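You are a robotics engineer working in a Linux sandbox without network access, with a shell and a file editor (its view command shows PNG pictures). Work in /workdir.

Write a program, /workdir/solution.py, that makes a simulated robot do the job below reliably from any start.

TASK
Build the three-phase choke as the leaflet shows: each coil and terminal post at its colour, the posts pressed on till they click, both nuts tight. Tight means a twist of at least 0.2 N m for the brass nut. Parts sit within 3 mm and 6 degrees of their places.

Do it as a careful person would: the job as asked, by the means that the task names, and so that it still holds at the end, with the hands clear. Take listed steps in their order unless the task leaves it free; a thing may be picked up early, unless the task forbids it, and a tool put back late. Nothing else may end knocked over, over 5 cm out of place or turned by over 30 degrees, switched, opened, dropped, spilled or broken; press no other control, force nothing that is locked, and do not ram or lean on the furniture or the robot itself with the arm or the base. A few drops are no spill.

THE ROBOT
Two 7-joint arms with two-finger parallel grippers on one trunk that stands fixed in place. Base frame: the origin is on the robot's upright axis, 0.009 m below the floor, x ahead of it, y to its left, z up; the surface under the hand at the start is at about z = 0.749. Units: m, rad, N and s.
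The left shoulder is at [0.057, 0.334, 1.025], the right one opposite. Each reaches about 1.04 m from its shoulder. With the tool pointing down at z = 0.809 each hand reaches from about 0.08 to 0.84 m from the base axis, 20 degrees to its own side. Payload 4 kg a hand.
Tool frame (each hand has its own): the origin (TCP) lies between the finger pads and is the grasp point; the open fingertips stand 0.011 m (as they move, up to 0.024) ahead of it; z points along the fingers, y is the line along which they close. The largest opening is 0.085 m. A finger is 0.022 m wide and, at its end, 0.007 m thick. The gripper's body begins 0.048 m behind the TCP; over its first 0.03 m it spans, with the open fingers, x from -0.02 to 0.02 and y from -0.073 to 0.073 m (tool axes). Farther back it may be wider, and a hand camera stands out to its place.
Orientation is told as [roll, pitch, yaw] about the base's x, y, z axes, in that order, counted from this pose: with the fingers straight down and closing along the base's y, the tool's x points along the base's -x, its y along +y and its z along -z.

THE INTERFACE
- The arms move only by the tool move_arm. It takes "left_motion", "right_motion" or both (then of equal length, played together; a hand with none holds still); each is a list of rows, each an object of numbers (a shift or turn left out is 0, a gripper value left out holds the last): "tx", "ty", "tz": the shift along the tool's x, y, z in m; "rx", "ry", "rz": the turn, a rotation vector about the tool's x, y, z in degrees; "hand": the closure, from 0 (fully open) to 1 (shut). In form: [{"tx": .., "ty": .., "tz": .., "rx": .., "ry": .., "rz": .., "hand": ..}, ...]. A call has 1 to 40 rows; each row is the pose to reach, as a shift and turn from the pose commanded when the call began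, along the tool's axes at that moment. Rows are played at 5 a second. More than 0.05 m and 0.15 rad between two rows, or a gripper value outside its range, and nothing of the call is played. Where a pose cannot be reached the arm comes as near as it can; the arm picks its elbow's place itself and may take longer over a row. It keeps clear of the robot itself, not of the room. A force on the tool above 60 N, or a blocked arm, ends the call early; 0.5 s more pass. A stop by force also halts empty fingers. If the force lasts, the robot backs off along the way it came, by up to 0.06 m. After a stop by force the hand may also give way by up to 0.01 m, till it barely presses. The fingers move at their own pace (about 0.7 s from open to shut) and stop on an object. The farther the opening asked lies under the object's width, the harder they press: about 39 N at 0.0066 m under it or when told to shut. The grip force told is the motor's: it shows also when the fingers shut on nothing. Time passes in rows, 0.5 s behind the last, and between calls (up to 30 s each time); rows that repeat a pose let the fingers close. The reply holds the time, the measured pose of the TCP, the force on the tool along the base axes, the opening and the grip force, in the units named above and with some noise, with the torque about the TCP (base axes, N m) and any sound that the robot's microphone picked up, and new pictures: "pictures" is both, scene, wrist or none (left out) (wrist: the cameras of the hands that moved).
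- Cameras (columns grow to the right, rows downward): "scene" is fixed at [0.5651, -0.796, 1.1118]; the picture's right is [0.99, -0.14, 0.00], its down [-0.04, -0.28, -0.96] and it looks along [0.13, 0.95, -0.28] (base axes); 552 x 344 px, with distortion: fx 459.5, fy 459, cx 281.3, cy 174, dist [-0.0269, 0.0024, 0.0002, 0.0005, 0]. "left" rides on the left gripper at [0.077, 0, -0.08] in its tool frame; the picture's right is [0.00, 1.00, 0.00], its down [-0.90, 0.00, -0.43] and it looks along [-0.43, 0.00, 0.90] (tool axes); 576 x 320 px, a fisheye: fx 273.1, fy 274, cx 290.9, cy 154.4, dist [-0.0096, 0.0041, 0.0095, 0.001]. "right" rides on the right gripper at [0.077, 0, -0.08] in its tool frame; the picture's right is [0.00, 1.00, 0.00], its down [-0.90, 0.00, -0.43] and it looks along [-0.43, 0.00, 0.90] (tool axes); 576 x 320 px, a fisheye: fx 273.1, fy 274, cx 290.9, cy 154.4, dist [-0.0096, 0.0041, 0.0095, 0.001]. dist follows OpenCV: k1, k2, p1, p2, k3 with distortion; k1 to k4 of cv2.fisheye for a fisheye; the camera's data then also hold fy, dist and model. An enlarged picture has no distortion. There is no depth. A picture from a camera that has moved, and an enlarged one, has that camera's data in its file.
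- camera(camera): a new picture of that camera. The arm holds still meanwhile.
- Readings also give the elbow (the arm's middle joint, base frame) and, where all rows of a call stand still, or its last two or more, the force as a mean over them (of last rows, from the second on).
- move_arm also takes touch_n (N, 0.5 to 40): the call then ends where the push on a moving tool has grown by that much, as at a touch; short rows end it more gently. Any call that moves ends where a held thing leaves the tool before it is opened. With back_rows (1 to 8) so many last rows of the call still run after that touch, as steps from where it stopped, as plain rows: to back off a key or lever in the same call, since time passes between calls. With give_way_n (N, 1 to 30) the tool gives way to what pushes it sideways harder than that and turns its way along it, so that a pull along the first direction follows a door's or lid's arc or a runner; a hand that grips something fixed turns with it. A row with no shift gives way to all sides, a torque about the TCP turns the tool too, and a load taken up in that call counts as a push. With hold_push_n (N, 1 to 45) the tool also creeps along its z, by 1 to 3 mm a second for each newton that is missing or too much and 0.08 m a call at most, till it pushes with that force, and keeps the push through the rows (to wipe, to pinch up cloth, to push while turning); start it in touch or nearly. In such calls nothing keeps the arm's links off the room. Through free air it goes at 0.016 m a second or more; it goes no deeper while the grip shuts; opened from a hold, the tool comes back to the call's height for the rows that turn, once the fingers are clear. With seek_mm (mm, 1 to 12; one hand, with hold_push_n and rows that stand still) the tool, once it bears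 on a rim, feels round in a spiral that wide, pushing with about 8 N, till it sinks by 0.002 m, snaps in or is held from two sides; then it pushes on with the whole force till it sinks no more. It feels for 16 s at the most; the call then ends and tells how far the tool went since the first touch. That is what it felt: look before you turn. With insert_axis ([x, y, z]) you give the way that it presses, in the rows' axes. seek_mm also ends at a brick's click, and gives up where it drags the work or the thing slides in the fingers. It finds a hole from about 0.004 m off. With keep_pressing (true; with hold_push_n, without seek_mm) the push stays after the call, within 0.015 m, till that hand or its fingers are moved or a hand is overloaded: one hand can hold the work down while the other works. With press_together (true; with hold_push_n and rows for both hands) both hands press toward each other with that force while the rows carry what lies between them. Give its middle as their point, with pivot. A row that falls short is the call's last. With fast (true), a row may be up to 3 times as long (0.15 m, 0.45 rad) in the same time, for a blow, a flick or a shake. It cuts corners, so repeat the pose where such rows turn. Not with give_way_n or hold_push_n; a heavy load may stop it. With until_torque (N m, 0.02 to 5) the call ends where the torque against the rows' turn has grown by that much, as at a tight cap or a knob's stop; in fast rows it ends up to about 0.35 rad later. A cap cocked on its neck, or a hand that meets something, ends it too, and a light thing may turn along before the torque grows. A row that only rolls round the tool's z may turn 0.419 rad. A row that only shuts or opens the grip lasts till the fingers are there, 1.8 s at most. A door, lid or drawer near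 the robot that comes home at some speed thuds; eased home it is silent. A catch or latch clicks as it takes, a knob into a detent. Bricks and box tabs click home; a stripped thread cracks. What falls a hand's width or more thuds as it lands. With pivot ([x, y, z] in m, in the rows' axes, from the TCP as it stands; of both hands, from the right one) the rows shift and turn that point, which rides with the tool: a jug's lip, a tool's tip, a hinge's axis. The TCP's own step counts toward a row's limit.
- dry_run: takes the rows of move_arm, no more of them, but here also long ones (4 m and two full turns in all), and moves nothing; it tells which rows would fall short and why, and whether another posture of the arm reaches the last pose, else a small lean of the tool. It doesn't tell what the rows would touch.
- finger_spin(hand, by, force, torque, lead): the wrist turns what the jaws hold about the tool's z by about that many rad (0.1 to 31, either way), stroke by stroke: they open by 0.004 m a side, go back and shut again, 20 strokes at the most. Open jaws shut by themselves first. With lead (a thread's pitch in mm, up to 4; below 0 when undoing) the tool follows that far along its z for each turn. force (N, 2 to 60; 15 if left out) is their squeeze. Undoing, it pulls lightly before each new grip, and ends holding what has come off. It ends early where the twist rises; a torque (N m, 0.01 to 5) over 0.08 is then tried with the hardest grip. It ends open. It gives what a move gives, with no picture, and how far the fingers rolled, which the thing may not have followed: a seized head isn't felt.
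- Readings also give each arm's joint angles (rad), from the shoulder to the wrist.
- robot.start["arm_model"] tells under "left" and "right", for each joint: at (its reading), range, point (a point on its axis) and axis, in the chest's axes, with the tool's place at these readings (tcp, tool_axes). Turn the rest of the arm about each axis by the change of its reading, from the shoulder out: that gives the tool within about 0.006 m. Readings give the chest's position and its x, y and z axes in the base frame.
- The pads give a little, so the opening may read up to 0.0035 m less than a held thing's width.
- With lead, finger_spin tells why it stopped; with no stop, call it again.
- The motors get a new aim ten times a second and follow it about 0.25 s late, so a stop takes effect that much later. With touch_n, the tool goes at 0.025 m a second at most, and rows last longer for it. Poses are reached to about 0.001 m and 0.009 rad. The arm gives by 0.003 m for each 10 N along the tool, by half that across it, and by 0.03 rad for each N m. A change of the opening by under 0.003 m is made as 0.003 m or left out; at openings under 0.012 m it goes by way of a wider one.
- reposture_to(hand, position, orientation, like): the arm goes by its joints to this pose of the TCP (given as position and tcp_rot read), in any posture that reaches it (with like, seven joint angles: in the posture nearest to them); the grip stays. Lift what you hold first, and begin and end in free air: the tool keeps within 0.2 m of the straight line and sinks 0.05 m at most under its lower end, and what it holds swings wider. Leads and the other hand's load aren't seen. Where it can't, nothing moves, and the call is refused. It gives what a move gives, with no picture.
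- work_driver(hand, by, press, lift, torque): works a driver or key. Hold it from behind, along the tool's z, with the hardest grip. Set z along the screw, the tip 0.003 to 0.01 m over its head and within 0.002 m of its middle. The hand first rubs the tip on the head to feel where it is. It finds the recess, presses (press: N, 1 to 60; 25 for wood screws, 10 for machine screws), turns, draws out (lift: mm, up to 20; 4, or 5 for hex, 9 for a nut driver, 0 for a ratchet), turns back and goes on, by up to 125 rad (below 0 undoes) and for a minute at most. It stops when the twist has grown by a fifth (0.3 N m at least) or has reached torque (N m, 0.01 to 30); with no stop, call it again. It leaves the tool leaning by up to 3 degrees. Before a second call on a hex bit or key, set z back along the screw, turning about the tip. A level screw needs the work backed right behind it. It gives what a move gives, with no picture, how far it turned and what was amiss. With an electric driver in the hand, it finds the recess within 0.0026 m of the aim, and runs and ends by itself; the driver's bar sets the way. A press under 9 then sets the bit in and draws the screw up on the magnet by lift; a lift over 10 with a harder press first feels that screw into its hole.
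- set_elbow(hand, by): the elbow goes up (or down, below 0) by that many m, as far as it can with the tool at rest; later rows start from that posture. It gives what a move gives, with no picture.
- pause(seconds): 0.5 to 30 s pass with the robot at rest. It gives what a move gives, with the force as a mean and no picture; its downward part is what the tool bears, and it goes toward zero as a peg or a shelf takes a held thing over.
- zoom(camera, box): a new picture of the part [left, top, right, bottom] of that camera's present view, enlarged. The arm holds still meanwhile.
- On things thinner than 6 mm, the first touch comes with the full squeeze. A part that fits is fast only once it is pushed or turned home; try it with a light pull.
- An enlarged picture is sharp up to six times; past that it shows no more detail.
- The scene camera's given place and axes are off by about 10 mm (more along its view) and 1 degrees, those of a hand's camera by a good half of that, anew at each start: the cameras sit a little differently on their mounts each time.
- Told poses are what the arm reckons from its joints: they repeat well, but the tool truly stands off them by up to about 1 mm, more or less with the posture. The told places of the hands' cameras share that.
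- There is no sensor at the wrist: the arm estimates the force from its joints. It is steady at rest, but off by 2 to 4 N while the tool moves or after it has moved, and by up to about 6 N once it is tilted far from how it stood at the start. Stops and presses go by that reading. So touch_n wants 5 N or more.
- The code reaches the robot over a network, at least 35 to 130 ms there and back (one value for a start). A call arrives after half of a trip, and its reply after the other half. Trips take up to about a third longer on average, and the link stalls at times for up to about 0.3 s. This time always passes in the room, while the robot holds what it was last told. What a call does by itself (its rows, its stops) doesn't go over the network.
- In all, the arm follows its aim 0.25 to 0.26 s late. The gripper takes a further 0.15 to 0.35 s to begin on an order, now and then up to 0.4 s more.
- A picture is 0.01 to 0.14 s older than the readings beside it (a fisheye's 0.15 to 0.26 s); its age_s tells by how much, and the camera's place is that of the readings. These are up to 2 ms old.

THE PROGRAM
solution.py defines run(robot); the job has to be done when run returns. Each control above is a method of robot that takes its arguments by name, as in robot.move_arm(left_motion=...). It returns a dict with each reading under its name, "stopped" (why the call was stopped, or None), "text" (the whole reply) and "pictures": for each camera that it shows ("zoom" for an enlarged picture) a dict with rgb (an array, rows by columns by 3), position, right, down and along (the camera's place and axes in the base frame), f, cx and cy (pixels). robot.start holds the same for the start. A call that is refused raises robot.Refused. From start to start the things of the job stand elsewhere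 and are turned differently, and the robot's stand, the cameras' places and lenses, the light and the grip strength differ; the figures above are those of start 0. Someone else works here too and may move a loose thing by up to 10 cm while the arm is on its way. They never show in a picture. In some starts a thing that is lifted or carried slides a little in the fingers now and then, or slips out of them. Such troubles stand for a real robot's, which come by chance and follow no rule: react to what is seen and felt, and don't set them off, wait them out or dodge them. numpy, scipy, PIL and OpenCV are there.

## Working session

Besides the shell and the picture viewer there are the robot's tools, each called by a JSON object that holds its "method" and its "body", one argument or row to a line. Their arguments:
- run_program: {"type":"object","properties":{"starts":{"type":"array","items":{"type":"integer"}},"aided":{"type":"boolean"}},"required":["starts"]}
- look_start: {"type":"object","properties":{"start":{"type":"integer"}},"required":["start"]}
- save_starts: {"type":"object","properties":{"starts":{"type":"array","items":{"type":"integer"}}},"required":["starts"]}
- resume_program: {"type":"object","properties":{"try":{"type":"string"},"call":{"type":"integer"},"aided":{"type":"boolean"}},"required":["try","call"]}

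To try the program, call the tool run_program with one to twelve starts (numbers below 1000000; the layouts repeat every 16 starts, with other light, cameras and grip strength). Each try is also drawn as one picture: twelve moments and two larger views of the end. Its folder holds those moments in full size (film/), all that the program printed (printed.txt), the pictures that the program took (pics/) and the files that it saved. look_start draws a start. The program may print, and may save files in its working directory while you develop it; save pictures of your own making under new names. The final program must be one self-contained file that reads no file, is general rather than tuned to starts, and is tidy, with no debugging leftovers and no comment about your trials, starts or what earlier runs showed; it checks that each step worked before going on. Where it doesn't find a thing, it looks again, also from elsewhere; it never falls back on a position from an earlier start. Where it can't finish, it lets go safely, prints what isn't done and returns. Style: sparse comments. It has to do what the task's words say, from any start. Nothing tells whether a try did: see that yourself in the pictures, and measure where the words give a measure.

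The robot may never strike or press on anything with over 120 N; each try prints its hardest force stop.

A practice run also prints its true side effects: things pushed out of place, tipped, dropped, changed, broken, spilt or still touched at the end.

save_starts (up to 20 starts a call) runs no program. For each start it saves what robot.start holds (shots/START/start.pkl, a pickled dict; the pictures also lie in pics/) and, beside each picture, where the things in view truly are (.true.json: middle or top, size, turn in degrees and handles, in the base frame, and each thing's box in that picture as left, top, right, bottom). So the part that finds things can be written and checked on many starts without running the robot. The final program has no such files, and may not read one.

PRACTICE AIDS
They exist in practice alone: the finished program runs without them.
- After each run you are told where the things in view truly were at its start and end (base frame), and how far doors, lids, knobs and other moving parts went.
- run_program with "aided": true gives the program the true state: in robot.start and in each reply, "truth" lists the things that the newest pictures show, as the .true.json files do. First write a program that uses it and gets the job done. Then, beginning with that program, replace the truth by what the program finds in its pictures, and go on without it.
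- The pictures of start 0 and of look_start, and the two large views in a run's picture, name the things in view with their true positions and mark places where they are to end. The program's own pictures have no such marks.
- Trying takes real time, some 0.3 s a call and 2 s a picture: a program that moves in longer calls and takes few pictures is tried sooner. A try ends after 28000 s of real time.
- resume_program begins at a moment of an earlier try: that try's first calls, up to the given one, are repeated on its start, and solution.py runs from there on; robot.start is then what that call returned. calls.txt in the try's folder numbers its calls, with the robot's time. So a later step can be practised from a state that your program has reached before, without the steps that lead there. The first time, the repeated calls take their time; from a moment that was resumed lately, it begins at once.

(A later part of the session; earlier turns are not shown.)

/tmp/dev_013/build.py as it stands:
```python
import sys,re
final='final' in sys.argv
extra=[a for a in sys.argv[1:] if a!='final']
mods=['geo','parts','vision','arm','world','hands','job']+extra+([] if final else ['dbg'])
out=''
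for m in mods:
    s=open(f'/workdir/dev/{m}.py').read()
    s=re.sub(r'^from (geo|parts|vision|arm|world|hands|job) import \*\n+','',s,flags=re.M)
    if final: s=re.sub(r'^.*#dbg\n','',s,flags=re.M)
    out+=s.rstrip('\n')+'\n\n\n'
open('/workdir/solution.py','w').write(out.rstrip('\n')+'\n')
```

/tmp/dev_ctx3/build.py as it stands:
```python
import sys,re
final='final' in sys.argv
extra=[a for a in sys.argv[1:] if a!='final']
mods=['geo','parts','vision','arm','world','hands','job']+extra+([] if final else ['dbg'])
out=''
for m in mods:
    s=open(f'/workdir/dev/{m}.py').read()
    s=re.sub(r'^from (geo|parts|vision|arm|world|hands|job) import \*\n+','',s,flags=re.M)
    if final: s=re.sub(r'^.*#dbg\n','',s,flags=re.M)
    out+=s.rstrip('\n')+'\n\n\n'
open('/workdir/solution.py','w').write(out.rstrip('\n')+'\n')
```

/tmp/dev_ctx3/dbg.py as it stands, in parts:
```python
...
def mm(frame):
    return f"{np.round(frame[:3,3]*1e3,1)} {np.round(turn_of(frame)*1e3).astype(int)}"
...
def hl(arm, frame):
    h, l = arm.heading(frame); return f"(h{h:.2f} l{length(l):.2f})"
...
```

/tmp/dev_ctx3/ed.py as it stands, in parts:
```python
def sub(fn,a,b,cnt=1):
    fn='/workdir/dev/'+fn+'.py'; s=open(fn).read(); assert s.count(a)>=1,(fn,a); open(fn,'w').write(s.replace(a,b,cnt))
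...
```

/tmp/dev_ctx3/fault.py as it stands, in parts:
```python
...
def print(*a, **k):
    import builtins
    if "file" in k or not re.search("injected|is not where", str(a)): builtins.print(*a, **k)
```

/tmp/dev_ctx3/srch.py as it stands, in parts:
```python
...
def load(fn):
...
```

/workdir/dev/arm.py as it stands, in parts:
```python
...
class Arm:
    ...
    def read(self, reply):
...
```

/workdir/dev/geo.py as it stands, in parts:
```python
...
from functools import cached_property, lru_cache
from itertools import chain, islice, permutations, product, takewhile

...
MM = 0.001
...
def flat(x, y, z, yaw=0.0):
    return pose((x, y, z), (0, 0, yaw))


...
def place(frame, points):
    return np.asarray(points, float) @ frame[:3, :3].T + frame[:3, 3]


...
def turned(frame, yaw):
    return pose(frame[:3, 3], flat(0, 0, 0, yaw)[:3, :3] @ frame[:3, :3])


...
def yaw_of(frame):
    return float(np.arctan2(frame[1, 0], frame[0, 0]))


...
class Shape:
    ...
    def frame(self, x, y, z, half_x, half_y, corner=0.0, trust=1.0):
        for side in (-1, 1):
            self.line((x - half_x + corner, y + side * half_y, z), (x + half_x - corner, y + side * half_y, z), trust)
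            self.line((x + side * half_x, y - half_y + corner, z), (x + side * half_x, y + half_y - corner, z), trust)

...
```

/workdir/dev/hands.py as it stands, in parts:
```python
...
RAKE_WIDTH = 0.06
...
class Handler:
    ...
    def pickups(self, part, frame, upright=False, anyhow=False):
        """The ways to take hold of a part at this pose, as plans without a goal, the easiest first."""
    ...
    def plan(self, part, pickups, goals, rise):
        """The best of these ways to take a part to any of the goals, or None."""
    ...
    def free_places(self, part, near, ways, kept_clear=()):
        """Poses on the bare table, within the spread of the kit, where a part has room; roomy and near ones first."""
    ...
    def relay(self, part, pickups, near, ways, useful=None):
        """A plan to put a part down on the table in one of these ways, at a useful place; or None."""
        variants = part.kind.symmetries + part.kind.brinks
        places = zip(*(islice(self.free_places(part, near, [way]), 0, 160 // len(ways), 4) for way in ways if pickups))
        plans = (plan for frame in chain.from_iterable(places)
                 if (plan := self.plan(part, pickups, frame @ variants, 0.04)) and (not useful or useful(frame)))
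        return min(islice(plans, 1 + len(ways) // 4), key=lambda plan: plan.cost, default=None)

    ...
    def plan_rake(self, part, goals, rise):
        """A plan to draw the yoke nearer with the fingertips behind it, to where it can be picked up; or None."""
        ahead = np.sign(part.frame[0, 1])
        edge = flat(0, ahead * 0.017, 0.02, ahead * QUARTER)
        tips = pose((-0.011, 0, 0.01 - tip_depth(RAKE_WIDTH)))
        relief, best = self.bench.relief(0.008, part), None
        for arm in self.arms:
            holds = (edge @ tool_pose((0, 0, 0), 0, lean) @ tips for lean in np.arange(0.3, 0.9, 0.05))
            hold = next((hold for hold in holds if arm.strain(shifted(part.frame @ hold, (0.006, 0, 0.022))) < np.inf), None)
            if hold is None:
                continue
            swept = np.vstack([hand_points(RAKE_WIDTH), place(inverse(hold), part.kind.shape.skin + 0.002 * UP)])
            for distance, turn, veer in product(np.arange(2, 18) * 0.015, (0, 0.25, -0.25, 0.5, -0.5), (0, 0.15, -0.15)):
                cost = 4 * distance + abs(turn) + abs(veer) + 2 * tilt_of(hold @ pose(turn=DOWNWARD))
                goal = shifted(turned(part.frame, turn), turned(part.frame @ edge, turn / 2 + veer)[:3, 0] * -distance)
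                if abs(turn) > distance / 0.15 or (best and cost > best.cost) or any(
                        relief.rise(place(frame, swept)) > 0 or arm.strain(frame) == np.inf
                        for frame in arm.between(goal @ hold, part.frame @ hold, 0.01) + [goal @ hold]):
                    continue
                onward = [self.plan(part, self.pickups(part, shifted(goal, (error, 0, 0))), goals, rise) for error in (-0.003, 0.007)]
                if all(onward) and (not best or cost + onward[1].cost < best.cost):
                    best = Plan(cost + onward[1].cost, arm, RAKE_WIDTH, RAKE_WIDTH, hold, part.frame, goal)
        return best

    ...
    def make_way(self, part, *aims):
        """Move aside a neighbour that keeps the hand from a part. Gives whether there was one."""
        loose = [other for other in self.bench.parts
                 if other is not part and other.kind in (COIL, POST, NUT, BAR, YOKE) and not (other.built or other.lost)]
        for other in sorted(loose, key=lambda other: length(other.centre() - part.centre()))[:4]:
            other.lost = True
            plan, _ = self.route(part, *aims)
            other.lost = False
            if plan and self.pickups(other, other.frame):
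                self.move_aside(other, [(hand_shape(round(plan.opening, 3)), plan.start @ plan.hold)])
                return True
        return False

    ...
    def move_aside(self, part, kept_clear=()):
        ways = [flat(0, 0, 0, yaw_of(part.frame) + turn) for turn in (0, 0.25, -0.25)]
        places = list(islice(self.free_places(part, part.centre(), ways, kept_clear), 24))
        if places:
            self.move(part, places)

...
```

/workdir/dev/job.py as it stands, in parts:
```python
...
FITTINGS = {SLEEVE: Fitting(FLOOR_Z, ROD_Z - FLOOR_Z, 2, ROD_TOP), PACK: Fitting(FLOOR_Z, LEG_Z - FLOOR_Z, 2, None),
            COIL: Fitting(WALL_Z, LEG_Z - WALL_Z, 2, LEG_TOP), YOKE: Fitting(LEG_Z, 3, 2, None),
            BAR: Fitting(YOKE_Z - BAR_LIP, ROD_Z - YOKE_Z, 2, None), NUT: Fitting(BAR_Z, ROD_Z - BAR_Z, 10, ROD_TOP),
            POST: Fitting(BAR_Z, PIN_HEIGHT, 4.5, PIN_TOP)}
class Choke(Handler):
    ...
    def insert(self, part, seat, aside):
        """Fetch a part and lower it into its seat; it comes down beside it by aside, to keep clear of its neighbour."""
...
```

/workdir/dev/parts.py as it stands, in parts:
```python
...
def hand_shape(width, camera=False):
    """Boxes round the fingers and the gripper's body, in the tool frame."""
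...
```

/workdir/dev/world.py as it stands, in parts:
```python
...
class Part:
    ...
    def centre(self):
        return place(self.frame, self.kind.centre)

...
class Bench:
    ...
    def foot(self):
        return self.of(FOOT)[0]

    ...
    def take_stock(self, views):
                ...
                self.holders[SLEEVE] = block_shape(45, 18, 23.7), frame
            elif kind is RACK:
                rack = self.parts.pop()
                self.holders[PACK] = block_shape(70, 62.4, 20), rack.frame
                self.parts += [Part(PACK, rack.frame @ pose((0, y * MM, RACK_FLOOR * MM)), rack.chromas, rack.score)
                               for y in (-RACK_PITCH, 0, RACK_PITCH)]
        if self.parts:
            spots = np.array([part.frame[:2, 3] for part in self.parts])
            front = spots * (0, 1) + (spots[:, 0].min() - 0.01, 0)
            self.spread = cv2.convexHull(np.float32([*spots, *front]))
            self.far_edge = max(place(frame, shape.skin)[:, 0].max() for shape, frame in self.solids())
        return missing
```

```bash
cd /workdir && cat dev/ed.py && python3 - <<'E'
import sys; sys.path.insert(0,'dev')
from ed import *
sub('hands',"arm, RAKE_WIDTH, RAKE_WIDTH, hold","arm, RAKE_WIDTH - 0.008, RAKE_WIDTH, hold")
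E
python3 dev/build.py; export OMP_NUM_THREADS=1 OPENBLAS_NUM_THREADS=1; (python3 dev/dry.py 0 1 | cut -c1-700 & python3 dev/dry.py 13 | cut -c1-700; wait); cat dev/cases.py dev/fuzz.py
```

```text
def sub(fn,a,b,cnt=1):
    fn='/workdir/dev/'+fn+'.py'; s=open(fn).read(); assert s.count(a)>=1,(fn,a); open(fn,'w').write(s.replace(a,b,cnt))
def between(fn,a,b,new):
    fn='/workdir/dev/'+fn+'.py'; s=open(fn).read(); i=s.index(a); j=s.index(b,i) if b else len(s); open(fn,'w').write(s[:i]+new+s[j:])
13 32s rows 2446: move clamp bar [-92.8 -37.3   0. ] [   0    0 -250] | cbar L0.57 | move foot [0. 0. 0.] [   0    0 -400] | ffoot L0.69 | sslee L0.49 | sslee L0.85 | ppack L0.42 | ppack L1.06 | ppack L1.22 | rcoil L0.48 | ycoil L0.67 | bcoil RELAY R1.08 | bcoil L0.7 | shove yoke right 2.53 (h-0.00 l0.45) [-120.    0.] | yyoke R1.05 | cbar L0.64 | nnut L0.0 | nnut L0.41 | rpost L0.13 | ypost L0.27 | bpost L0.35
0 21s rows 3051: move clamp bar [  5.2 -59.8   0. ] [0 0 0] | cbar L0.48 | move foot [ -7.2 -39.6   0. ] [   0    0 -300] | ffoot L1.62 | sslee L0.75 | sslee L0.86 | ppack L0.3 | ppack L0.8 | ppack L0.9 | rcoil RELAY R1.18 | rcoil L1.03 | ycoil RELAY R1.06 | ycoil R1.09 | bcoil RELAY R0.8 | bcoil L1.55 | shove yoke right 3.65 (h0.21 l0.70) [-191.  -41.] | yyoke R1.27 | cbar R1.19 | nnut L0.56 | nnut RELAY L0.08 | nnut R0.58 | rpost R0.91 | ypost L0.89 | bpost L0.85
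1 19s rows 2376: move clamp bar [ -6.2 -19.    0. ] [   0    0 -250] | cbar R0.53 | sslee L0.57 | sslee L0.61 | ppack L0.3 | ppack L0.81 | ppack L0.81 | rcoil R0.98 | ycoil R0.69 | bcoil R0.41 | shove yoke right 1.48 (h0.14 l0.30) [-59.  -8.] | yyoke R0.64 | cbar R0.8 | nnut L0.35 | nnut R0.48 | rpost R0.34 | ypost R0.71 | bpost R0.38
"""python3 dev/cases.py find|plan files-or-indices : offline search of logged drops, then dry planning from what was found."""
import sys; sys.path.insert(0,'/workdir/dev')
import srch
mode,args=sys.argv[1],[a for a in sys.argv[2:] if a!='-v']
if mode=='plan':
    import dry
    for k,v in vars(dry.S).items():
        if not k.startswith('__'): setattr(srch,k,v)
    srch.KINDS={n:getattr(dry.S,n.split()[-1].upper()) for n in srch.KINDS}
from srch import *
for a in args:
    fn=ALL[int(a)] if a.isdigit() else f"/workdir/runs/{a.split(':')[0]}/search{int(a.split(':')[1]):04d}.pkl"
    b,p,v=load(fn); t=time.time(); out=fn[:-4]+'.found'
    for o in b.parts: o.lost=not o.built and place(o.frame,o.kind.shape.skin)[:,2].min()>b.table+.03
    if mode=='find':
        p.lost=True; f=b.candidates(p.kind,v,p.centre(),(.15,.15),[p],True)
        if not any(o.likeness(p.colours[0])>.82 for o in f): f=likeliest(f+b.strays(p.kind,v,p.centre(),[p]))
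        f.sort(key=lambda o:-o.likeness(p.colours[0]))
        print(a,p,f'{time.time()-t:.0f}s',*(f"| {o.score:.2f}{'P'*o.propped} {np.round((o.centre()-UP*b.table)*1e3).astype(int)}" for o in f[:3]),flush=True)
        if f: pickle.dump((f[0].frame,f[0].propped),open(out,'wb'))
    else:
        st=int(fn.split('start')[1].split('/')[0])%16; m=dry.Mock(st); c=dry.Dry(m); m.c=c; c.st=st; c.survey(); c.bench=b
        b.far_edge=max(place(f,s.skin)[:,0].max() for s,f in b.solids()); b.reserved=[(block_shape(113,68,ROD_Z),b.foot.frame)]
        b.put(p,*pickle.load(open(out,'rb'))); p.built=False; L=dry.LOG; L.clear()
        s=[s for s in c.leaflet() if s[1]==c.build_in and s[2].kind is p.kind and (s[2] is p or p.kind.looks!='coloured')][0 if p.kind.looks=='coloured' else sum(o.built for o in b.of(p.kind))]
        try: c.build_in(p,*s[3:])
        except Trouble as e: L.append('TROUBLE '+str(e))
        print(a,f'{time.time()-t:.0f}s:',' | '.join(l for k,l in enumerate(L) if not(k and l==L[k-1] and 'UNR' in l))[:9999 if dry.V else 170],flush=True)
"""python3 dev/fuzz.py seed0 n : dry runs in which one part lies fallen at a random free place when its turn comes."""
import sys; sys.path.insert(0,'/workdir/dev')
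from dry import *
import dry
only=sys.argv[3] if len(sys.argv)>3 and sys.argv[3]!='-v' else ''
for seed in range(int(sys.argv[1]),int(sys.argv[1])+int(sys.argv[2])):
    rng=np.random.default_rng(seed); st=int(rng.integers(1,16)); m=Mock(st); c=Dry(m); m.c=c; c.st=st; c.survey(); b=c.bench
    b.foot.frame=c.choose_site(); b.reserved=[(block_shape(113, 68, ROD_Z), b.foot.frame)]
    steps=[s for s in c.leaflet() if s[1]==c.build_in]; k=rng.choice([i for i,s in enumerate(steps) if s[2].kind.falls and only in s[2].kind.name])
    for s in steps[:k]:
        a=(list(s[3:])+[0,0,0])[:3]; s[2].frame=b.foot.frame@flat(a[0]*MM,a[1]*MM,FITTINGS[s[2].kind].seat*MM,a[2]); s[2].built=True
    p=steps[k][2]; rel=b.relief(.002,p); j=rng.integers(len(p.kind.falls))
    while 1:
        u=rng.uniform(.2,1); xy=(1-u)*p.frame[:2,3]+u*b.foot.frame[:2,3]+rng.normal(0,.05,2)
        f=shifted(flat(0,0,0,rng.uniform(0,6.28))@p.kind.falls[j],(*xy,b.table))
        if rel.rise(b.footprint(p.kind,f))<0: break
    p.frame=f; LOG.clear(); t=time.time()
    try: steps[k][1](*steps[k][2:])
    except Trouble as e: LOG.append('TROUBLE '+str(e))
    print(seed,st,p.kind.name,j,np.round(xy,2),f'ax{np.degrees(np.arctan2(f[1,2],f[0,2])):.0f} {time.time()-t:.0f}s:',' | '.join(l for k,l in enumerate(LOG) if not(k and l==LOG[k-1] and 'UNR' in l))[:160 if not V else 9999],flush=True)
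```

```bash
cd /workdir && export OMP_NUM_THREADS=1 OPENBLAS_NUM_THREADS=1; cat > /tmp/f8.py <<'E'
import sys; sys.argv=['x','8','1']
src=open('/workdir/dev/fuzz.py').read().split("    try: steps[k]")[0]
exec(src)
a=(list(steps[k][3:])+[0,0,0])[:3]; seat=flat(a[0]*MM,a[1]*MM,FITTINGS[p.kind].seat*MM,a[2])
goals=[b.foot.frame@seat@t for t in p.kind.turns]; rise=(FITTINGS[p.kind].entry+7)*MM
print(st,mm(p.frame),mm(b.foot.frame),b.far_edge, b.spread[:,0])
pk=c.pickups(p,p.frame,anyhow=True); print(len(pk))
for q in pk[:40:2]: print(round(q.cost,2),q.arm.name,hl(q.arm,q.start@q.hold),mm(q.hold))
E
python3 /tmp/f8.py
```

```text
11 [832.4  89.7 736. ] [1570   50   50] [639.   0. 731.] [    0     0 -1553] 0.7627450548444713 [[ 0.742 -0.047]
 [ 0.739  0.252]
 [ 0.695  0.255]
 [ 0.651  0.257]
 [ 0.516  0.263]
 [ 0.452  0.263]
 [ 0.452 -0.227]
 [ 0.722 -0.227]]
14
1.49 left (h0.06 l0.60) [17.5 21.9 10. ] [ -581  1879 -1879]
2.47 left (h1.63 l0.60) [ 50.  -21.9  32.5] [ -757  -757 -1435]
2.51 left (h3.21 l0.60) [ 32.5 -21.9  10. ] [  581 -1879 -1879]
2.65 right (h-3.08 l0.60) [ 32.5 -21.9  10. ] [  581 -1879 -1879]
2.9 left (h3.21 l0.60) [17.5 22.4 10. ] [1519  470  470]
2.99 right (h-3.08 l0.80) [15.4 20.4 10. ] [1479  625  625]
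3.05 right (h-3.08 l0.60) [ 32.5 -22.4  10. ] [  581 -1879 -1879]
```

```bash
cd /workdir && export OMP_NUM_THREADS=1 OPENBLAS_NUM_THREADS=1; cat >> /tmp/f8.py <<'E'
kind, near = p.kind, goals[0][:3, 3] - (0.12, 0, 0)
standing = [flat(0, 0, 0, yaw_of(goals[0]) + turn) for turn in ((0,) if kind.round else (0, 0.5, -0.5))]
lying = [turned(fall, k * np.pi / 4) for k in range(8) for fall in kind.falls if fall[2, 2] > -0.5]
direct=lambda f:c.plan(p,c.pickups(p,f),goals,rise)
for w in standing+lying:
    pl=list(islice(c.free_places(p,near,[w]),0,14,4))
    print([(np.round(place(f,kind.centre)[:2],2).tolist(),bool(c.plan(p,pk,f@(kind.symmetries+kind.brinks),.04)), bool(c.relay(p,c.pickups(p,f,anyhow=True),near,standing,direct))) for f in pl])
print([(str(o),np.round(o.centre()[:2],2).tolist()) for o in b.parts])
E
python3 /tmp/f8.py | tail -12
```

```text
[([0.47, -0.04], False, True), ([0.59, 0.24], False, True), ([0.49, -0.06], False, True), ([0.47, -0.12], False, True)]
[([0.47, -0.0], False, True), ([0.49, -0.02], False, True), ([0.49, -0.04], False, True), ([0.51, -0.2], False, True)]
[([0.47, -0.1], False, True), ([0.57, 0.26], False, True), ([0.47, -0.12], False, True), ([0.55, -0.2], False, True)]
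[]
[]
[]
[([0.54, 0.33], True, True)]
[([0.51, 0.34], True, True), ([0.55, 0.34], True, True), ([0.47, 0.34], True, True)]
[([0.44, -0.09], False, True), ([0.44, -0.05], True, True), ([0.44, -0.11], False, True), ([0.48, 0.33], True, True)]
[([0.43, -0.04], True, True), ([0.43, 0.28], True, True), ([0.45, -0.04], True, True), ([0.43, -0.08], True, True)]
[([0.44, -0.07], True, True), ([0.44, -0.07], True, True)]
[('foot', [0.64, 0.0]), ('clamp bar', [0.52, 0.01]), ('red coil', [0.46, -0.23]), ('yellow coil', [0.52, -0.14]), ('blue coil', [0.64, -0.17]), ('sleeve', [0.64, 0.08]), ('sleeve', [0.64, -0.08]), ('pack', [0.65, 0.0]), ('pack', [0.64, 0.0]), ('pack', [0.83, 0.05]), ('yoke', [0.72, -0.23]), ('red post', [0.54, 0.14]), ('yellow post', [0.62, 0.14]), ('blue post', [0.52, 0.26]), ('nut', [0.74, 0.08]), ('nut', [0.48, 0.18])]
```

```bash
cd /workdir && export OMP_NUM_THREADS=1 OPENBLAS_NUM_THREADS=1; head -14 dev/geo.py; python3 - <<'E'
import sys; sys.path.insert(0,'dev')
from ed import *
sub('hands',"""        places = zip(*(islice(self.free_places(part, near, [way]), 0, 160 // len(ways), 4) for way in ways if pickups))
        plans = (plan for frame in chain.from_iterable(places)
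                 if (plan""","""        places = zip_longest(*(islice(self.free_places(part, near, [way]), 0, 160 // len(ways), 4) for way in ways if pickups))
        plans = (plan for frame in chain.from_iterable(places) if frame is not None
                 and (plan""")
sub('hands',"lying = [turned(fall, k * np.pi / 4) for","lying = [flat(0, 0, 0, k * np.pi / 4) @ fall for")
sub('geo',"takewhile","takewhile, zip_longest")
E
python3 dev/build.py; (python3 dev/fuzz.py 8 1 & timeout 500 python3 dev/cases.py plan 24 -v | head -30 | cut -c1-200; wait)
```

```text
import re
from collections import namedtuple
from contextlib import suppress
from functools import cached_property, lru_cache
from itertools import chain, islice, permutations, product, takewhile

import cv2
import numpy as np
from scipy.ndimage import maximum_filter1d
from scipy.spatial.transform import Rotation

MM = 0.001
UP = np.array([0.0, 0.0, 1.0])

8 11 pack 0 [0.83 0.05] ax-86 3s: ppack RELAY L2.81 | ppack RELAY R1.95 | UNREACH None | ppack R0.61
24 129s: move yellow post [-0.   0.  -0.1] [0 0 0]
 | ypost L0.0 |     settle [-0. -0.  0.] [-0. -0. -0.]
 |   grip 0.020000000000000004 [0. 0. 0.] off [ 0.  0. -0.] [0 0 0]
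 |     settle [-0. -0.  0.] [ 0. -0. -0.]
 |   set down [-0.  0. -6.] [0 0 0] [0. 0. 0.]
 | move yellow post [0. 0. 0.] [0 0 0]
 | ypost L0.0 |     settle [-0. -0.  0.] [ 0. -0. -0.]
 |   grip 0.020000000000000004 [0. 0. 0.] off [ 0.  0. -0.] [0 0 0]
 |     settle [-0. -0.  0.] [ 0. -0. -0.]
 |   set down [-0.  0. -6.] [0 0 0] [0. 0. 0.]
 | move yellow post [0. 0. 0.] [0 0 0]
 | ypost L0.0 |     settle [-0. -0.  0.] [ 0. -0. -0.]
 |   grip 0.020000000000000004 [0. 0. 0.] off [ 0.  0. -0.] [0 0 0]
 |     settle [-0. -0.  0.] [ 0. -0. -0.]
 |   set down [-0.  0. -6.] [0 0 0] [0. 0. 0.]
 | move yellow post [0. 0. 0.] [0 0 0]
 | ypost L0.0 |     settle [-0. -0.  0.] [ 0. -0. -0.]
 |   grip 0.020000000000000004 [0. 0. 0.] off [ 0.  0. -0.] [0 0 0]
 |     settle [-0. -0.  0.] [ 0. -0. -0.]
 |   set down [-0.  0. -6.] [0 0 0] [0. 0. 0.]
 | move yellow post [0. 0. 0.] [0 0 0]
 | ypost L0.0 |     settle [-0. -0.  0.] [ 0. -0. -0.]
 |   grip 0.020000000000000004 [0. 0. 0.] off [ 0.  0. -0.] [0 0 0]
 |     settle [-0. -0.  0.] [ 0. -0. -0.]
 |   set down [-0.  0. -6.] [0 0 0] [0. 0. 0.]
 | move yellow post [0. 0. 0.] [0 0 0]
 | ypost L0.0 |     settle [-0. -0.  0.] [ 0. -0. -0.]
 |   grip 0.020000000000000004 [0. 0. 0.] off [ 0.  0. -0.] [0 0 0]
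 |     settle [-0. -0.  0.] [ 0. -0. -0.]
 |   set down [-0.  0. -6.] [0 0 0] [0. 0. 0.]
```

```bash
cd /workdir && export OMP_NUM_THREADS=1 OPENBLAS_NUM_THREADS=1; python3 - <<'E'
import sys; sys.path.insert(0,'dev')
from ed import *
sub('hands',"""                self.move_aside(other, [(hand_shape(round(plan.opening, 3)), plan.start @ plan.hold)])
""","""                hands = [(hand_shape(round(plan.opening, 3)), frame @ plan.hold) for frame in (plan.start, plan.goal)]
                self.move_aside(other, [*hands, (part.kind.shape, plan.goal), (other.kind.shape, other.frame)])
""")
sub('world',"spots[:, 0].min() - 0.01, 0)","spots[:, 0].min() - 0.05, 0)")
E
python3 dev/build.py; (python3 dev/fuzz.py 21 1 -v & timeout 500 python3 dev/cases.py plan 24 | head -30 | cut -c1-200; wait); python3 - <<'E'
import json,glob
for s in range(16):
    T={}
    for f in glob.glob(f'/workdir/shots/{s}/pics/*.true.json'):
        d=json.load(open(f)); d=d if isinstance(d,list) else d.get('things',d)
        for t in d: T[t['name']+str(round(t['centre'][0],2))]=t['centre']
    xs=[c[0] for n,c in T.items() if abs(c[1])<.42]
    print(s,round(min(xs),3),round(max(xs),3),end=' | ')
E
```

```text
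21 5 nut 0 [ 0.71 -0.02] ax-7 4s: TROUBLE the nut is out of reach
24 13s: move yellow post [-100.   -40.    -0.1] [0 0 0] | ypost L0.1 | ppack RELAY L2.28 | ppack RELAY R1.92 | ppack R0.02
0 0.588 0.925 | 1 0.419 0.807 | 2 0.419 0.767 | 3 0.449 0.767 | 4 0.417 0.755 | 5 0.404 0.771 | 6 0.405 0.727 | 7 0.394 0.739 | 8 0.456 0.765 | 9 0.436 0.762 | 10 0.413 0.796 | 11 0.462 0.742 | 12 0.42 0.75 | 13 0.455 0.853 | 14 0.423 0.772 | 15 0.426 0.739 | 
```

{"method": "run_program", "body": {
  "starts": [0,16,17,20,21,26,27,29]
}}

```text
start 0: the program ran to its end; ended at 1793 s after 734 calls; force stops 0; side effects: none; picture: runs/016_start0/film.png
truly, at the start (base frame, m): choke foot middle [0.75, 0.01, 0.812], turned -74.0 degrees; lamination pack middle [0.743, 0.278, 0.795], turned -85.0 degrees; lamination pack middle [0.787, 0.282, 0.795], turned -85.0 degrees; lamination pack middle [0.831, 0.286, 0.795], turned -85.0 degrees; red coil middle [0.701, -0.273, 0.777], turned -78.0 degrees; yellow coil middle [0.742, -0.142, 0.777], turned -57.0 degrees; blue coil middle [0.777, -0.262, 0.777], turned -89.0 degrees; yoke pack middle [0.925, -0.126, 0.759], turned -78.0 degrees; clamp bar middle [0.64, -0.011, 0.76], turned -95.0 degrees; insulating sleeve middle [0.845, 0.038, 0.804], turned -51.0 degrees; insulating sleeve middle [0.878, -0.002, 0.804], turned -51.0 degrees; red terminal post middle [0.652, 0.132, 0.764], turned -82.0 degrees; yellow terminal post middle [0.588, 0.154, 0.764], turned -83.0 degrees; blue terminal post middle [0.638, 0.17, 0.764], turned -96.0 degrees; brass nut middle [0.692, 0.165, 0.757], turned -80.0 degrees; brass nut middle [0.687, 0.223, 0.757], turned -47.0 degrees
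truly, at the end (base frame, m): choke foot middle [0.552, -0.227, 0.812], turned -92.0 degrees; lamination pack middle [0.563, -0.228, 0.794], turned -92.0 degrees; lamination pack middle [0.553, -0.228, 0.794], turned -92.0 degrees; lamination pack middle [0.542, -0.227, 0.794], turned -92.0 degrees; red coil middle [0.554, -0.178, 0.802], turned -92.0 degrees; yellow coil middle [0.552, -0.228, 0.802], turned -92.0 degrees; blue coil middle [0.55, -0.277, 0.802], turned -92.0 degrees; yoke pack middle [0.552, -0.227, 0.844], turned -92.0 degrees; clamp bar middle [0.553, -0.227, 0.855], turned -92.0 degrees; insulating sleeve middle [0.556, -0.142, 0.803], turned -83.0 degrees; insulating sleeve middle [0.55, -0.312, 0.803], turned -81.0 degrees; red terminal post middle [0.554, -0.191, 0.873], turned 171.0 degrees; yellow terminal post middle [0.553, -0.227, 0.873], turned -175.0 degrees; blue terminal post middle [0.552, -0.263, 0.873], turned 173.0 degrees; brass nut middle [0.55, -0.312, 0.866], turned 165.0 degrees; brass nut middle [0.555, -0.142, 0.866], turned -113.0 degrees
set up the foot: the left arm stopped: stopped in row 8 (left hand): the arm was blocked; the commanded pose is now the measured one
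set up the foot: the left arm stopped: stopped in row 24 (left hand): the arm was blocked; the commanded pose is now the measured one
set up the foot: the left arm stopped: stopped in row 7 (left hand): the arm was blocked; the commanded pose is now the measured one
set up the foot: the left arm stopped: stopped in row 7 (left hand): the arm was blocked; the commanded pose is now the measured one
set up the foot: the left arm stopped: stopped in row 7 (left hand): the arm was blocked; the commanded pose is now the measured one
set up the foot: the left arm stopped: stopped in row 7 (left hand): the arm was blocked; the commanded pose is now the measured one
set up the foot: the left arm stopped: stopped in row 7 (left hand): the arm was blocked; the commanded pose is now the measured one
set up the foot: the left arm stopped: stopped in row 7 (left hand): the arm was blocked; the commanded pose is now the measured one
set up the foot: the left arm stopped: stopped in row 7 (left hand): the arm was blocked; the commanded pose is now the measured one
fit the red coil: the right arm stopped: stopped in row 9 (right hand): the held thing left the tool; the commanded pose is now the measured one
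fit the blue coil: the blue coil does not go in
fit the blue coil: the blue coil does not go in
The choke is built.

start 16: the program ran to its end; ended at 1517 s after 554 calls; force stops 0; side effects: none; picture: runs/016_start16/film.png
truly, at the start (base frame, m): choke foot middle [0.69, 0.048, 0.803], turned -74.0 degrees; lamination pack middle [0.683, 0.316, 0.786], turned -85.0 degrees; lamination pack middle [0.727, 0.32, 0.786], turned -85.0 degrees; lamination pack middle [0.771, 0.324, 0.786], turned -85.0 degrees; red coil middle [0.641, -0.235, 0.768], turned -78.0 degrees; yellow coil middle [0.683, -0.104, 0.768], turned -57.0 degrees; blue coil middle [0.717, -0.224, 0.768], turned -89.0 degrees; yoke pack middle [0.866, -0.088, 0.75], turned -78.0 degrees; clamp bar middle [0.581, 0.026, 0.751], turned -95.0 degrees; insulating sleeve middle [0.785, 0.076, 0.795], turned -51.0 degrees; insulating sleeve middle [0.818, 0.036, 0.795], turned -51.0 degrees; red terminal post middle [0.592, 0.17, 0.755], turned -82.0 degrees; yellow terminal post middle [0.528, 0.192, 0.755], turned -83.0 degrees; blue terminal post middle [0.578, 0.207, 0.755], turned -96.0 degrees; brass nut middle [0.632, 0.202, 0.748], turned -80.0 degrees; brass nut middle [0.627, 0.261, 0.748], turned -47.0 degrees
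truly, at the end (base frame, m): choke foot middle [0.69, 0.048, 0.803], turned -92.0 degrees; lamination pack middle [0.7, 0.047, 0.785], turned -91.0 degrees; lamination pack middle [0.69, 0.048, 0.785], turned -91.0 degrees; lamination pack middle [0.68, 0.048, 0.785], turned -91.0 degrees; red coil middle [0.692, 0.097, 0.793], turned -91.0 degrees; yellow coil middle [0.691, 0.048, 0.793], turned -92.0 degrees; blue coil middle [0.689, -0.002, 0.793], turned -91.0 degrees; yoke pack middle [0.691, 0.048, 0.835], turned -92.0 degrees; clamp bar middle [0.69, 0.048, 0.846], turned -92.0 degrees; insulating sleeve middle [0.692, 0.133, 0.794], turned -7.0 degrees; insulating sleeve middle [0.688, -0.036, 0.794], turned -112.0 degrees; red terminal post middle [0.691, 0.084, 0.864], turned -114.0 degrees; yellow terminal post middle [0.69, 0.048, 0.864], turned -24.0 degrees; blue terminal post middle [0.689, 0.012, 0.864], turned 7.0 degrees; brass nut middle [0.687, -0.037, 0.857], turned 123.0 degrees; brass nut middle [0.692, 0.133, 0.857], turned -62.0 degrees
fit the nut: the right arm stopped: out of reach
fit the nut: the right arm stopped: out of reach
fit the nut: the right arm stopped: out of reach
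fit the nut: the right arm stopped: out of reach
The choke is built.

start 17: the program ran to its end; ended at 1449 s after 512 calls; force stops 0; side effects: none; picture: runs/016_start17/film.png
truly, at the start (base frame, m): choke foot middle [0.687, -0.032, 0.809], turned -88.0 degrees; lamination pack middle [0.672, 0.216, 0.792], turned -78.0 degrees; lamination pack middle [0.715, 0.225, 0.792], turned -78.0 degrees; lamination pack middle [0.758, 0.235, 0.792], turned -78.0 degrees; red coil middle [0.567, -0.276, 0.774], turned -99.0 degrees; yellow coil middle [0.611, -0.189, 0.774], turned -95.0 degrees; blue coil middle [0.709, -0.268, 0.774], turned -92.0 degrees; yoke pack middle [0.789, -0.231, 0.756], turned -82.0 degrees; clamp bar middle [0.582, -0.009, 0.756], turned -72.0 degrees; insulating sleeve middle [0.802, 0.067, 0.801], turned -85.0 degrees; insulating sleeve middle [0.807, 0.015, 0.801], turned -85.0 degrees; red terminal post middle [0.479, 0.103, 0.761], turned -53.0 degrees; yellow terminal post middle [0.595, 0.192, 0.761], turned -68.0 degrees; blue terminal post middle [0.419, 0.106, 0.761], turned -101.0 degrees; brass nut middle [0.601, 0.133, 0.754], turned -84.0 degrees; brass nut middle [0.493, 0.189, 0.754], turned -111.0 degrees
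truly, at the end (base frame, m): choke foot middle [0.687, -0.032, 0.809], turned -88.0 degrees; lamination pack middle [0.698, -0.032, 0.791], turned -88.0 degrees; lamination pack middle [0.688, -0.032, 0.791], turned -88.0 degrees; lamination pack middle [0.678, -0.032, 0.791], turned -88.0 degrees; red coil middle [0.686, 0.018, 0.799], turned -88.0 degrees; yellow coil middle [0.689, -0.031, 0.799], turned -88.0 degrees; blue coil middle [0.689, -0.082, 0.799], turned -87.0 degrees; yoke pack middle [0.688, -0.032, 0.841], turned -88.0 degrees; clamp bar middle [0.688, -0.032, 0.852], turned -88.0 degrees; insulating sleeve middle [0.685, 0.053, 0.8], turned -37.0 degrees; insulating sleeve middle [0.69, -0.117, 0.8], turned -143.0 degrees; red terminal post middle [0.687, 0.004, 0.87], turned -110.0 degrees; yellow terminal post middle [0.688, -0.032, 0.87], turned -161.0 degrees; blue terminal post middle [0.689, -0.068, 0.87], turned 172.0 degrees; brass nut middle [0.691, -0.117, 0.862], turned 152.0 degrees; brass nut middle [0.684, 0.053, 0.863], turned -148.0 degrees
fit the red coil: the red coil is not where it was
The choke is built.

start 20: the program ran to its end; ended at 1323 s after 478 calls; force stops 0; side effects: none; picture: runs/016_start20/film.png
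truly, at the start (base frame, m): choke foot middle [0.602, 0.0, 0.812], turned -97.0 degrees; lamination pack middle [0.667, 0.195, 0.795], turned -97.0 degrees; lamination pack middle [0.711, 0.189, 0.795], turned -97.0 degrees; lamination pack middle [0.755, 0.184, 0.795], turned -97.0 degrees; red coil middle [0.417, -0.178, 0.777], turned -57.0 degrees; yellow coil middle [0.538, -0.192, 0.777], turned -94.0 degrees; blue coil middle [0.622, -0.208, 0.777], turned -96.0 degrees; yoke pack middle [0.724, -0.193, 0.759], turned -97.0 degrees; clamp bar middle [0.501, -0.006, 0.759], turned -92.0 degrees; insulating sleeve middle [0.753, 0.043, 0.804], turned -103.0 degrees; insulating sleeve middle [0.741, -0.007, 0.804], turned -103.0 degrees; red terminal post middle [0.451, 0.066, 0.764], turned -86.0 degrees; yellow terminal post middle [0.508, 0.154, 0.764], turned -66.0 degrees; blue terminal post middle [0.463, 0.169, 0.764], turned -103.0 degrees; brass nut middle [0.591, 0.16, 0.757], turned -105.0 degrees; brass nut middle [0.59, 0.243, 0.757], turned -127.0 degrees
truly, at the end (base frame, m): choke foot middle [0.602, 0.0, 0.812], turned -97.0 degrees; lamination pack middle [0.613, -0.002, 0.794], turned -97.0 degrees; lamination pack middle [0.603, 0.0, 0.794], turned -97.0 degrees; lamination pack middle [0.593, 0.001, 0.794], turned -97.0 degrees; red coil middle [0.61, 0.049, 0.802], turned -97.0 degrees; yellow coil middle [0.603, 0.0, 0.802], turned -97.0 degrees; blue coil middle [0.597, -0.05, 0.802], turned -97.0 degrees; yoke pack middle [0.603, 0.0, 0.844], turned -97.0 degrees; clamp bar middle [0.603, 0.0, 0.855], turned -97.0 degrees; insulating sleeve middle [0.613, 0.084, 0.803], turned -112.0 degrees; insulating sleeve middle [0.591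, -0.085, 0.803], turned -154.0 degrees; red terminal post middle [0.608, 0.036, 0.873], turned -168.0 degrees; yellow terminal post middle [0.603, 0.0, 0.873], turned -164.0 degrees; blue terminal post middle [0.599, -0.036, 0.873], turned 159.0 degrees; brass nut middle [0.592, -0.084, 0.865], turned 65.0 degrees; brass nut middle [0.613, 0.084, 0.866], turned -174.0 degrees
The choke is built.

start 21: the program ran to its end; ended at 1457 s after 543 calls; force stops 0; side effects: none; picture: runs/016_start21/film.png
truly, at the start (base frame, m): choke foot middle [0.626, -0.058, 0.807], turned -108.0 degrees; lamination pack middle [0.687, 0.167, 0.79], turned -107.0 degrees; lamination pack middle [0.729, 0.154, 0.79], turned -107.0 degrees; lamination pack middle [0.771, 0.141, 0.79], turned -107.0 degrees; red coil middle [0.512, -0.319, 0.772], turned -98.0 degrees; yellow coil middle [0.47, -0.196, 0.772], turned -71.0 degrees; blue coil middle [0.555, -0.223, 0.772], turned -64.0 degrees; yoke pack middle [0.701, -0.313, 0.754], turned -86.0 degrees; clamp bar middle [0.52, -0.052, 0.755], turned -99.0 degrees; insulating sleeve middle [0.737, -0.032, 0.799], turned -103.0 degrees; insulating sleeve middle [0.726, -0.083, 0.799], turned -103.0 degrees; red terminal post middle [0.499, 0.084, 0.759], turned -118.0 degrees; yellow terminal post middle [0.564, 0.137, 0.759], turned -122.0 degrees; blue terminal post middle [0.404, 0.076, 0.759], turned -121.0 degrees; brass nut middle [0.622, 0.135, 0.752], turned -97.0 degrees; brass nut middle [0.603, 0.2, 0.752], turned -105.0 degrees
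truly, at the end (base frame, m): choke foot middle [0.627, -0.058, 0.807], turned -108.0 degrees; lamination pack middle [0.637, -0.061, 0.789], turned -108.0 degrees; lamination pack middle [0.627, -0.058, 0.789], turned -108.0 degrees; lamination pack middle [0.618, -0.055, 0.789], turned -108.0 degrees; red coil middle [0.644, -0.011, 0.797], turned -108.0 degrees; yellow coil middle [0.628, -0.058, 0.797], turned -108.0 degrees; blue coil middle [0.612, -0.105, 0.797], turned -108.0 degrees; yoke pack middle [0.627, -0.058, 0.839], turned -108.0 degrees; clamp bar middle [0.627, -0.059, 0.85], turned -108.0 degrees; insulating sleeve middle [0.653, 0.022, 0.798], turned -31.0 degrees; insulating sleeve middle [0.6, -0.138, 0.798], turned -122.0 degrees; red terminal post middle [0.638, -0.024, 0.868], turned -171.0 degrees; yellow terminal post middle [0.627, -0.059, 0.868], turned 130.0 degrees; blue terminal post middle [0.616, -0.093, 0.868], turned 116.0 degrees; brass nut middle [0.6, -0.139, 0.861], turned 104.0 degrees; brass nut middle [0.653, 0.023, 0.861], turned -108.0 degrees
fit the pack: the left arm stopped: stopped in row 6 (left hand): the held thing left the tool; the commanded pose is now the measured one
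fit the nut: the right arm stopped: stopped in row 7 (right hand): the held thing left the tool; the commanded pose is now the measured one
The choke is built.

start 26: the program ran to its end; ended at 1368 s after 476 calls; force stops 0; side effects: none; picture: runs/016_start26/film.png
truly, at the start (base frame, m): choke foot middle [0.652, 0.034, 0.794], turned -94.0 degrees; lamination pack middle [0.667, 0.275, 0.777], turned -71.0 degrees; lamination pack middle [0.709, 0.289, 0.777], turned -71.0 degrees; lamination pack middle [0.751, 0.303, 0.777], turned -71.0 degrees; red coil middle [0.49, -0.108, 0.759], turned -93.0 degrees; yellow coil middle [0.594, -0.143, 0.759], turned -105.0 degrees; blue coil middle [0.661, -0.246, 0.759], turned -52.0 degrees; yoke pack middle [0.796, -0.119, 0.741], turned -56.0 degrees; clamp bar middle [0.552, 0.014, 0.742], turned -82.0 degrees; insulating sleeve middle [0.768, 0.077, 0.786], turned -104.0 degrees; insulating sleeve middle [0.755, 0.027, 0.786], turned -104.0 degrees; red terminal post middle [0.475, 0.062, 0.746], turned -91.0 degrees; yellow terminal post middle [0.434, 0.112, 0.746], turned -64.0 degrees; blue terminal post middle [0.413, 0.235, 0.746], turned -107.0 degrees; brass nut middle [0.576, 0.198, 0.739], turned -87.0 degrees; brass nut middle [0.572, 0.286, 0.739], turned -65.0 degrees
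truly, at the end (base frame, m): choke foot middle [0.652, 0.034, 0.794], turned -94.0 degrees; lamination pack middle [0.663, 0.033, 0.776], turned -94.0 degrees; lamination pack middle [0.653, 0.034, 0.776], turned -94.0 degrees; lamination pack middle [0.643, 0.035, 0.776], turned -94.0 degrees; red coil middle [0.657, 0.083, 0.784], turned -95.0 degrees; yellow coil middle [0.653, 0.033, 0.784], turned -94.0 degrees; blue coil middle [0.649, -0.016, 0.784], turned -95.0 degrees; yoke pack middle [0.654, 0.034, 0.826], turned -94.0 degrees; clamp bar middle [0.653, 0.034, 0.837], turned -94.0 degrees; insulating sleeve middle [0.659, 0.118, 0.785], turned -47.0 degrees; insulating sleeve middle [0.645, -0.051, 0.785], turned -114.0 degrees; red terminal post middle [0.656, 0.07, 0.855], turned -35.0 degrees; yellow terminal post middle [0.653, 0.034, 0.855], turned 7.0 degrees; blue terminal post middle [0.65, -0.002, 0.855], turned -55.0 degrees; brass nut middle [0.646, -0.051, 0.848], turned 120.0 degrees; brass nut middle [0.659, 0.118, 0.848], turned -84.0 degrees
fit the nut: the right arm stopped: out of reach
The choke is built.

start 27: the program ran to its end; ended at 1306 s after 490 calls; force stops 0; side effects: none; picture: runs/016_start27/film.png
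truly, at the start (base frame, m): choke foot middle [0.639, 0.0, 0.81], turned -89.0 degrees; lamination pack middle [0.651, 0.258, 0.793], turned -94.0 degrees; lamination pack middle [0.695, 0.255, 0.793], turned -94.0 degrees; lamination pack middle [0.739, 0.252, 0.793], turned -94.0 degrees; red coil middle [0.462, -0.226, 0.775], turned -110.0 degrees; yellow coil middle [0.525, -0.141, 0.775], turned -66.0 degrees; blue coil middle [0.644, -0.169, 0.775], turned -81.0 degrees; yoke pack middle [0.722, -0.227, 0.757], turned -88.0 degrees; clamp bar middle [0.522, 0.013, 0.758], turned -67.0 degrees; insulating sleeve middle [0.732, 0.004, 0.802], turned -78.0 degrees; insulating sleeve middle [0.742, -0.047, 0.802], turned -78.0 degrees; red terminal post middle [0.537, 0.14, 0.762], turned -90.0 degrees; yellow terminal post middle [0.624, 0.141, 0.762], turned -120.0 degrees; blue terminal post middle [0.516, 0.264, 0.762], turned -82.0 degrees; brass nut middle [0.735, 0.084, 0.755], turned -107.0 degrees; brass nut middle [0.475, 0.185, 0.755], turned -52.0 degrees
truly, at the end (base frame, m): choke foot middle [0.639, 0.0, 0.81], turned -89.0 degrees; lamination pack middle [0.65, 0.0, 0.792], turned -89.0 degrees; lamination pack middle [0.64, 0.0, 0.792], turned -89.0 degrees; lamination pack middle [0.629, 0.0, 0.792], turned -89.0 degrees; red coil middle [0.639, 0.049, 0.8], turned -89.0 degrees; yellow coil middle [0.64, 0.001, 0.8], turned -90.0 degrees; blue coil middle [0.641, -0.05, 0.8], turned -89.0 degrees; yoke pack middle [0.639, 0.0, 0.842], turned -89.0 degrees; clamp bar middle [0.64, 0.001, 0.853], turned -89.0 degrees; insulating sleeve middle [0.638, 0.086, 0.801], turned -78.0 degrees; insulating sleeve middle [0.641, -0.084, 0.801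], turned -123.0 degrees; red terminal post middle [0.639, 0.037, 0.871], turned -44.0 degrees; yellow terminal post middle [0.64, 0.001, 0.871], turned -104.0 degrees; blue terminal post middle [0.64, -0.035, 0.871], turned -171.0 degrees; brass nut middle [0.64, -0.085, 0.864], turned 36.0 degrees; brass nut middle [0.638, 0.085, 0.864], turned -51.0 degrees
The choke is built.

start 29: the program ran to its end; ended at 737 s after 359 calls; force stops 0; side effects: none; picture: runs/016_start29/film.png
truly, at the start (base frame, m): choke foot middle [0.687, 0.082, 0.796], turned -79.0 degrees; lamination pack middle [0.68, 0.326, 0.779], turned -96.0 degrees; lamination pack middle [0.724, 0.322, 0.779], turned -96.0 degrees; lamination pack middle [0.768, 0.318, 0.779], turned -96.0 degrees; red coil middle [0.541, -0.139, 0.761], turned -90.0 degrees; yellow coil middle [0.543, -0.058, 0.761], turned -63.0 degrees; blue coil middle [0.769, -0.203, 0.761], turned -78.0 degrees; yoke pack middle [0.853, -0.124, 0.743], turned -90.0 degrees; clamp bar middle [0.607, 0.023, 0.744], turned -75.0 degrees; insulating sleeve middle [0.807, 0.134, 0.788], turned -105.0 degrees; insulating sleeve middle [0.794, 0.084, 0.788], turned -105.0 degrees; red terminal post middle [0.487, 0.068, 0.748], turned -89.0 degrees; yellow terminal post middle [0.455, 0.107, 0.748], turned -57.0 degrees; blue terminal post middle [0.519, 0.236, 0.748], turned -65.0 degrees; brass nut middle [0.633, 0.205, 0.741], turned -70.0 degrees; brass nut middle [0.601, 0.266, 0.741], turned -99.0 degrees
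truly, at the end (base frame, m): choke foot middle [0.687, 0.082, 0.796], turned -96.0 degrees; lamination pack middle [0.697, 0.08, 0.778], turned 84.0 degrees; lamination pack middle [0.687, 0.081, 0.778], turned -96.0 degrees; lamination pack middle [0.678, 0.082, 0.778], turned -96.0 degrees; red coil middle [0.693, 0.131, 0.786], turned -97.0 degrees; yellow coil middle [0.688, 0.081, 0.786], turned -97.0 degrees; blue coil middle [0.421, -0.2, 0.761], turned -95.0 degrees; yoke pack middle [0.853, -0.124, 0.743], turned -90.0 degrees; clamp bar middle [0.568, 0.103, 0.744], turned -89.0 degrees; insulating sleeve middle [0.697, 0.166, 0.787], turned -39.0 degrees; insulating sleeve middle [0.678, -0.003, 0.787], turned -113.0 degrees; red terminal post middle [0.487, 0.068, 0.748], turned -89.0 degrees; yellow terminal post middle [0.455, 0.107, 0.748], turned -57.0 degrees; blue terminal post middle [0.519, 0.236, 0.748], turned -65.0 degrees; brass nut middle [0.633, 0.205, 0.741], turned -70.0 degrees; brass nut middle [0.6, 0.266, 0.741], turned -99.0 degrees
fit the pack: the left arm stopped: stopped in row 7 (left hand): the held thing left the tool; the commanded pose is now the measured one
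fit the blue coil: the right arm stopped: out of reach
fit the blue coil: the right arm stopped: out of reach
fit the blue coil: the right arm stopped: out of reach
fit the blue coil: the right arm stopped: out of reach
fit the blue coil: the right arm stopped: out of reach
fit the blue coil: the right arm stopped: out of reach
fit the blue coil: the right arm stopped: out of reach
fit the blue coil: the right arm stopped: out of reach
fit the blue coil: the right arm stopped: out of reach
fit the blue coil: the right arm stopped: out of reach
Stopped: could not fit the blue coil. Not done: fit the blue coil, fit the yoke, fit the clamp bar, fit the nut, fit the nut, tighten a nut, tighten a nut, tighten a nut, fit the red post, fit the yellow post, fit the blue post.
take the hands away: it found no way there; nothing moved
```

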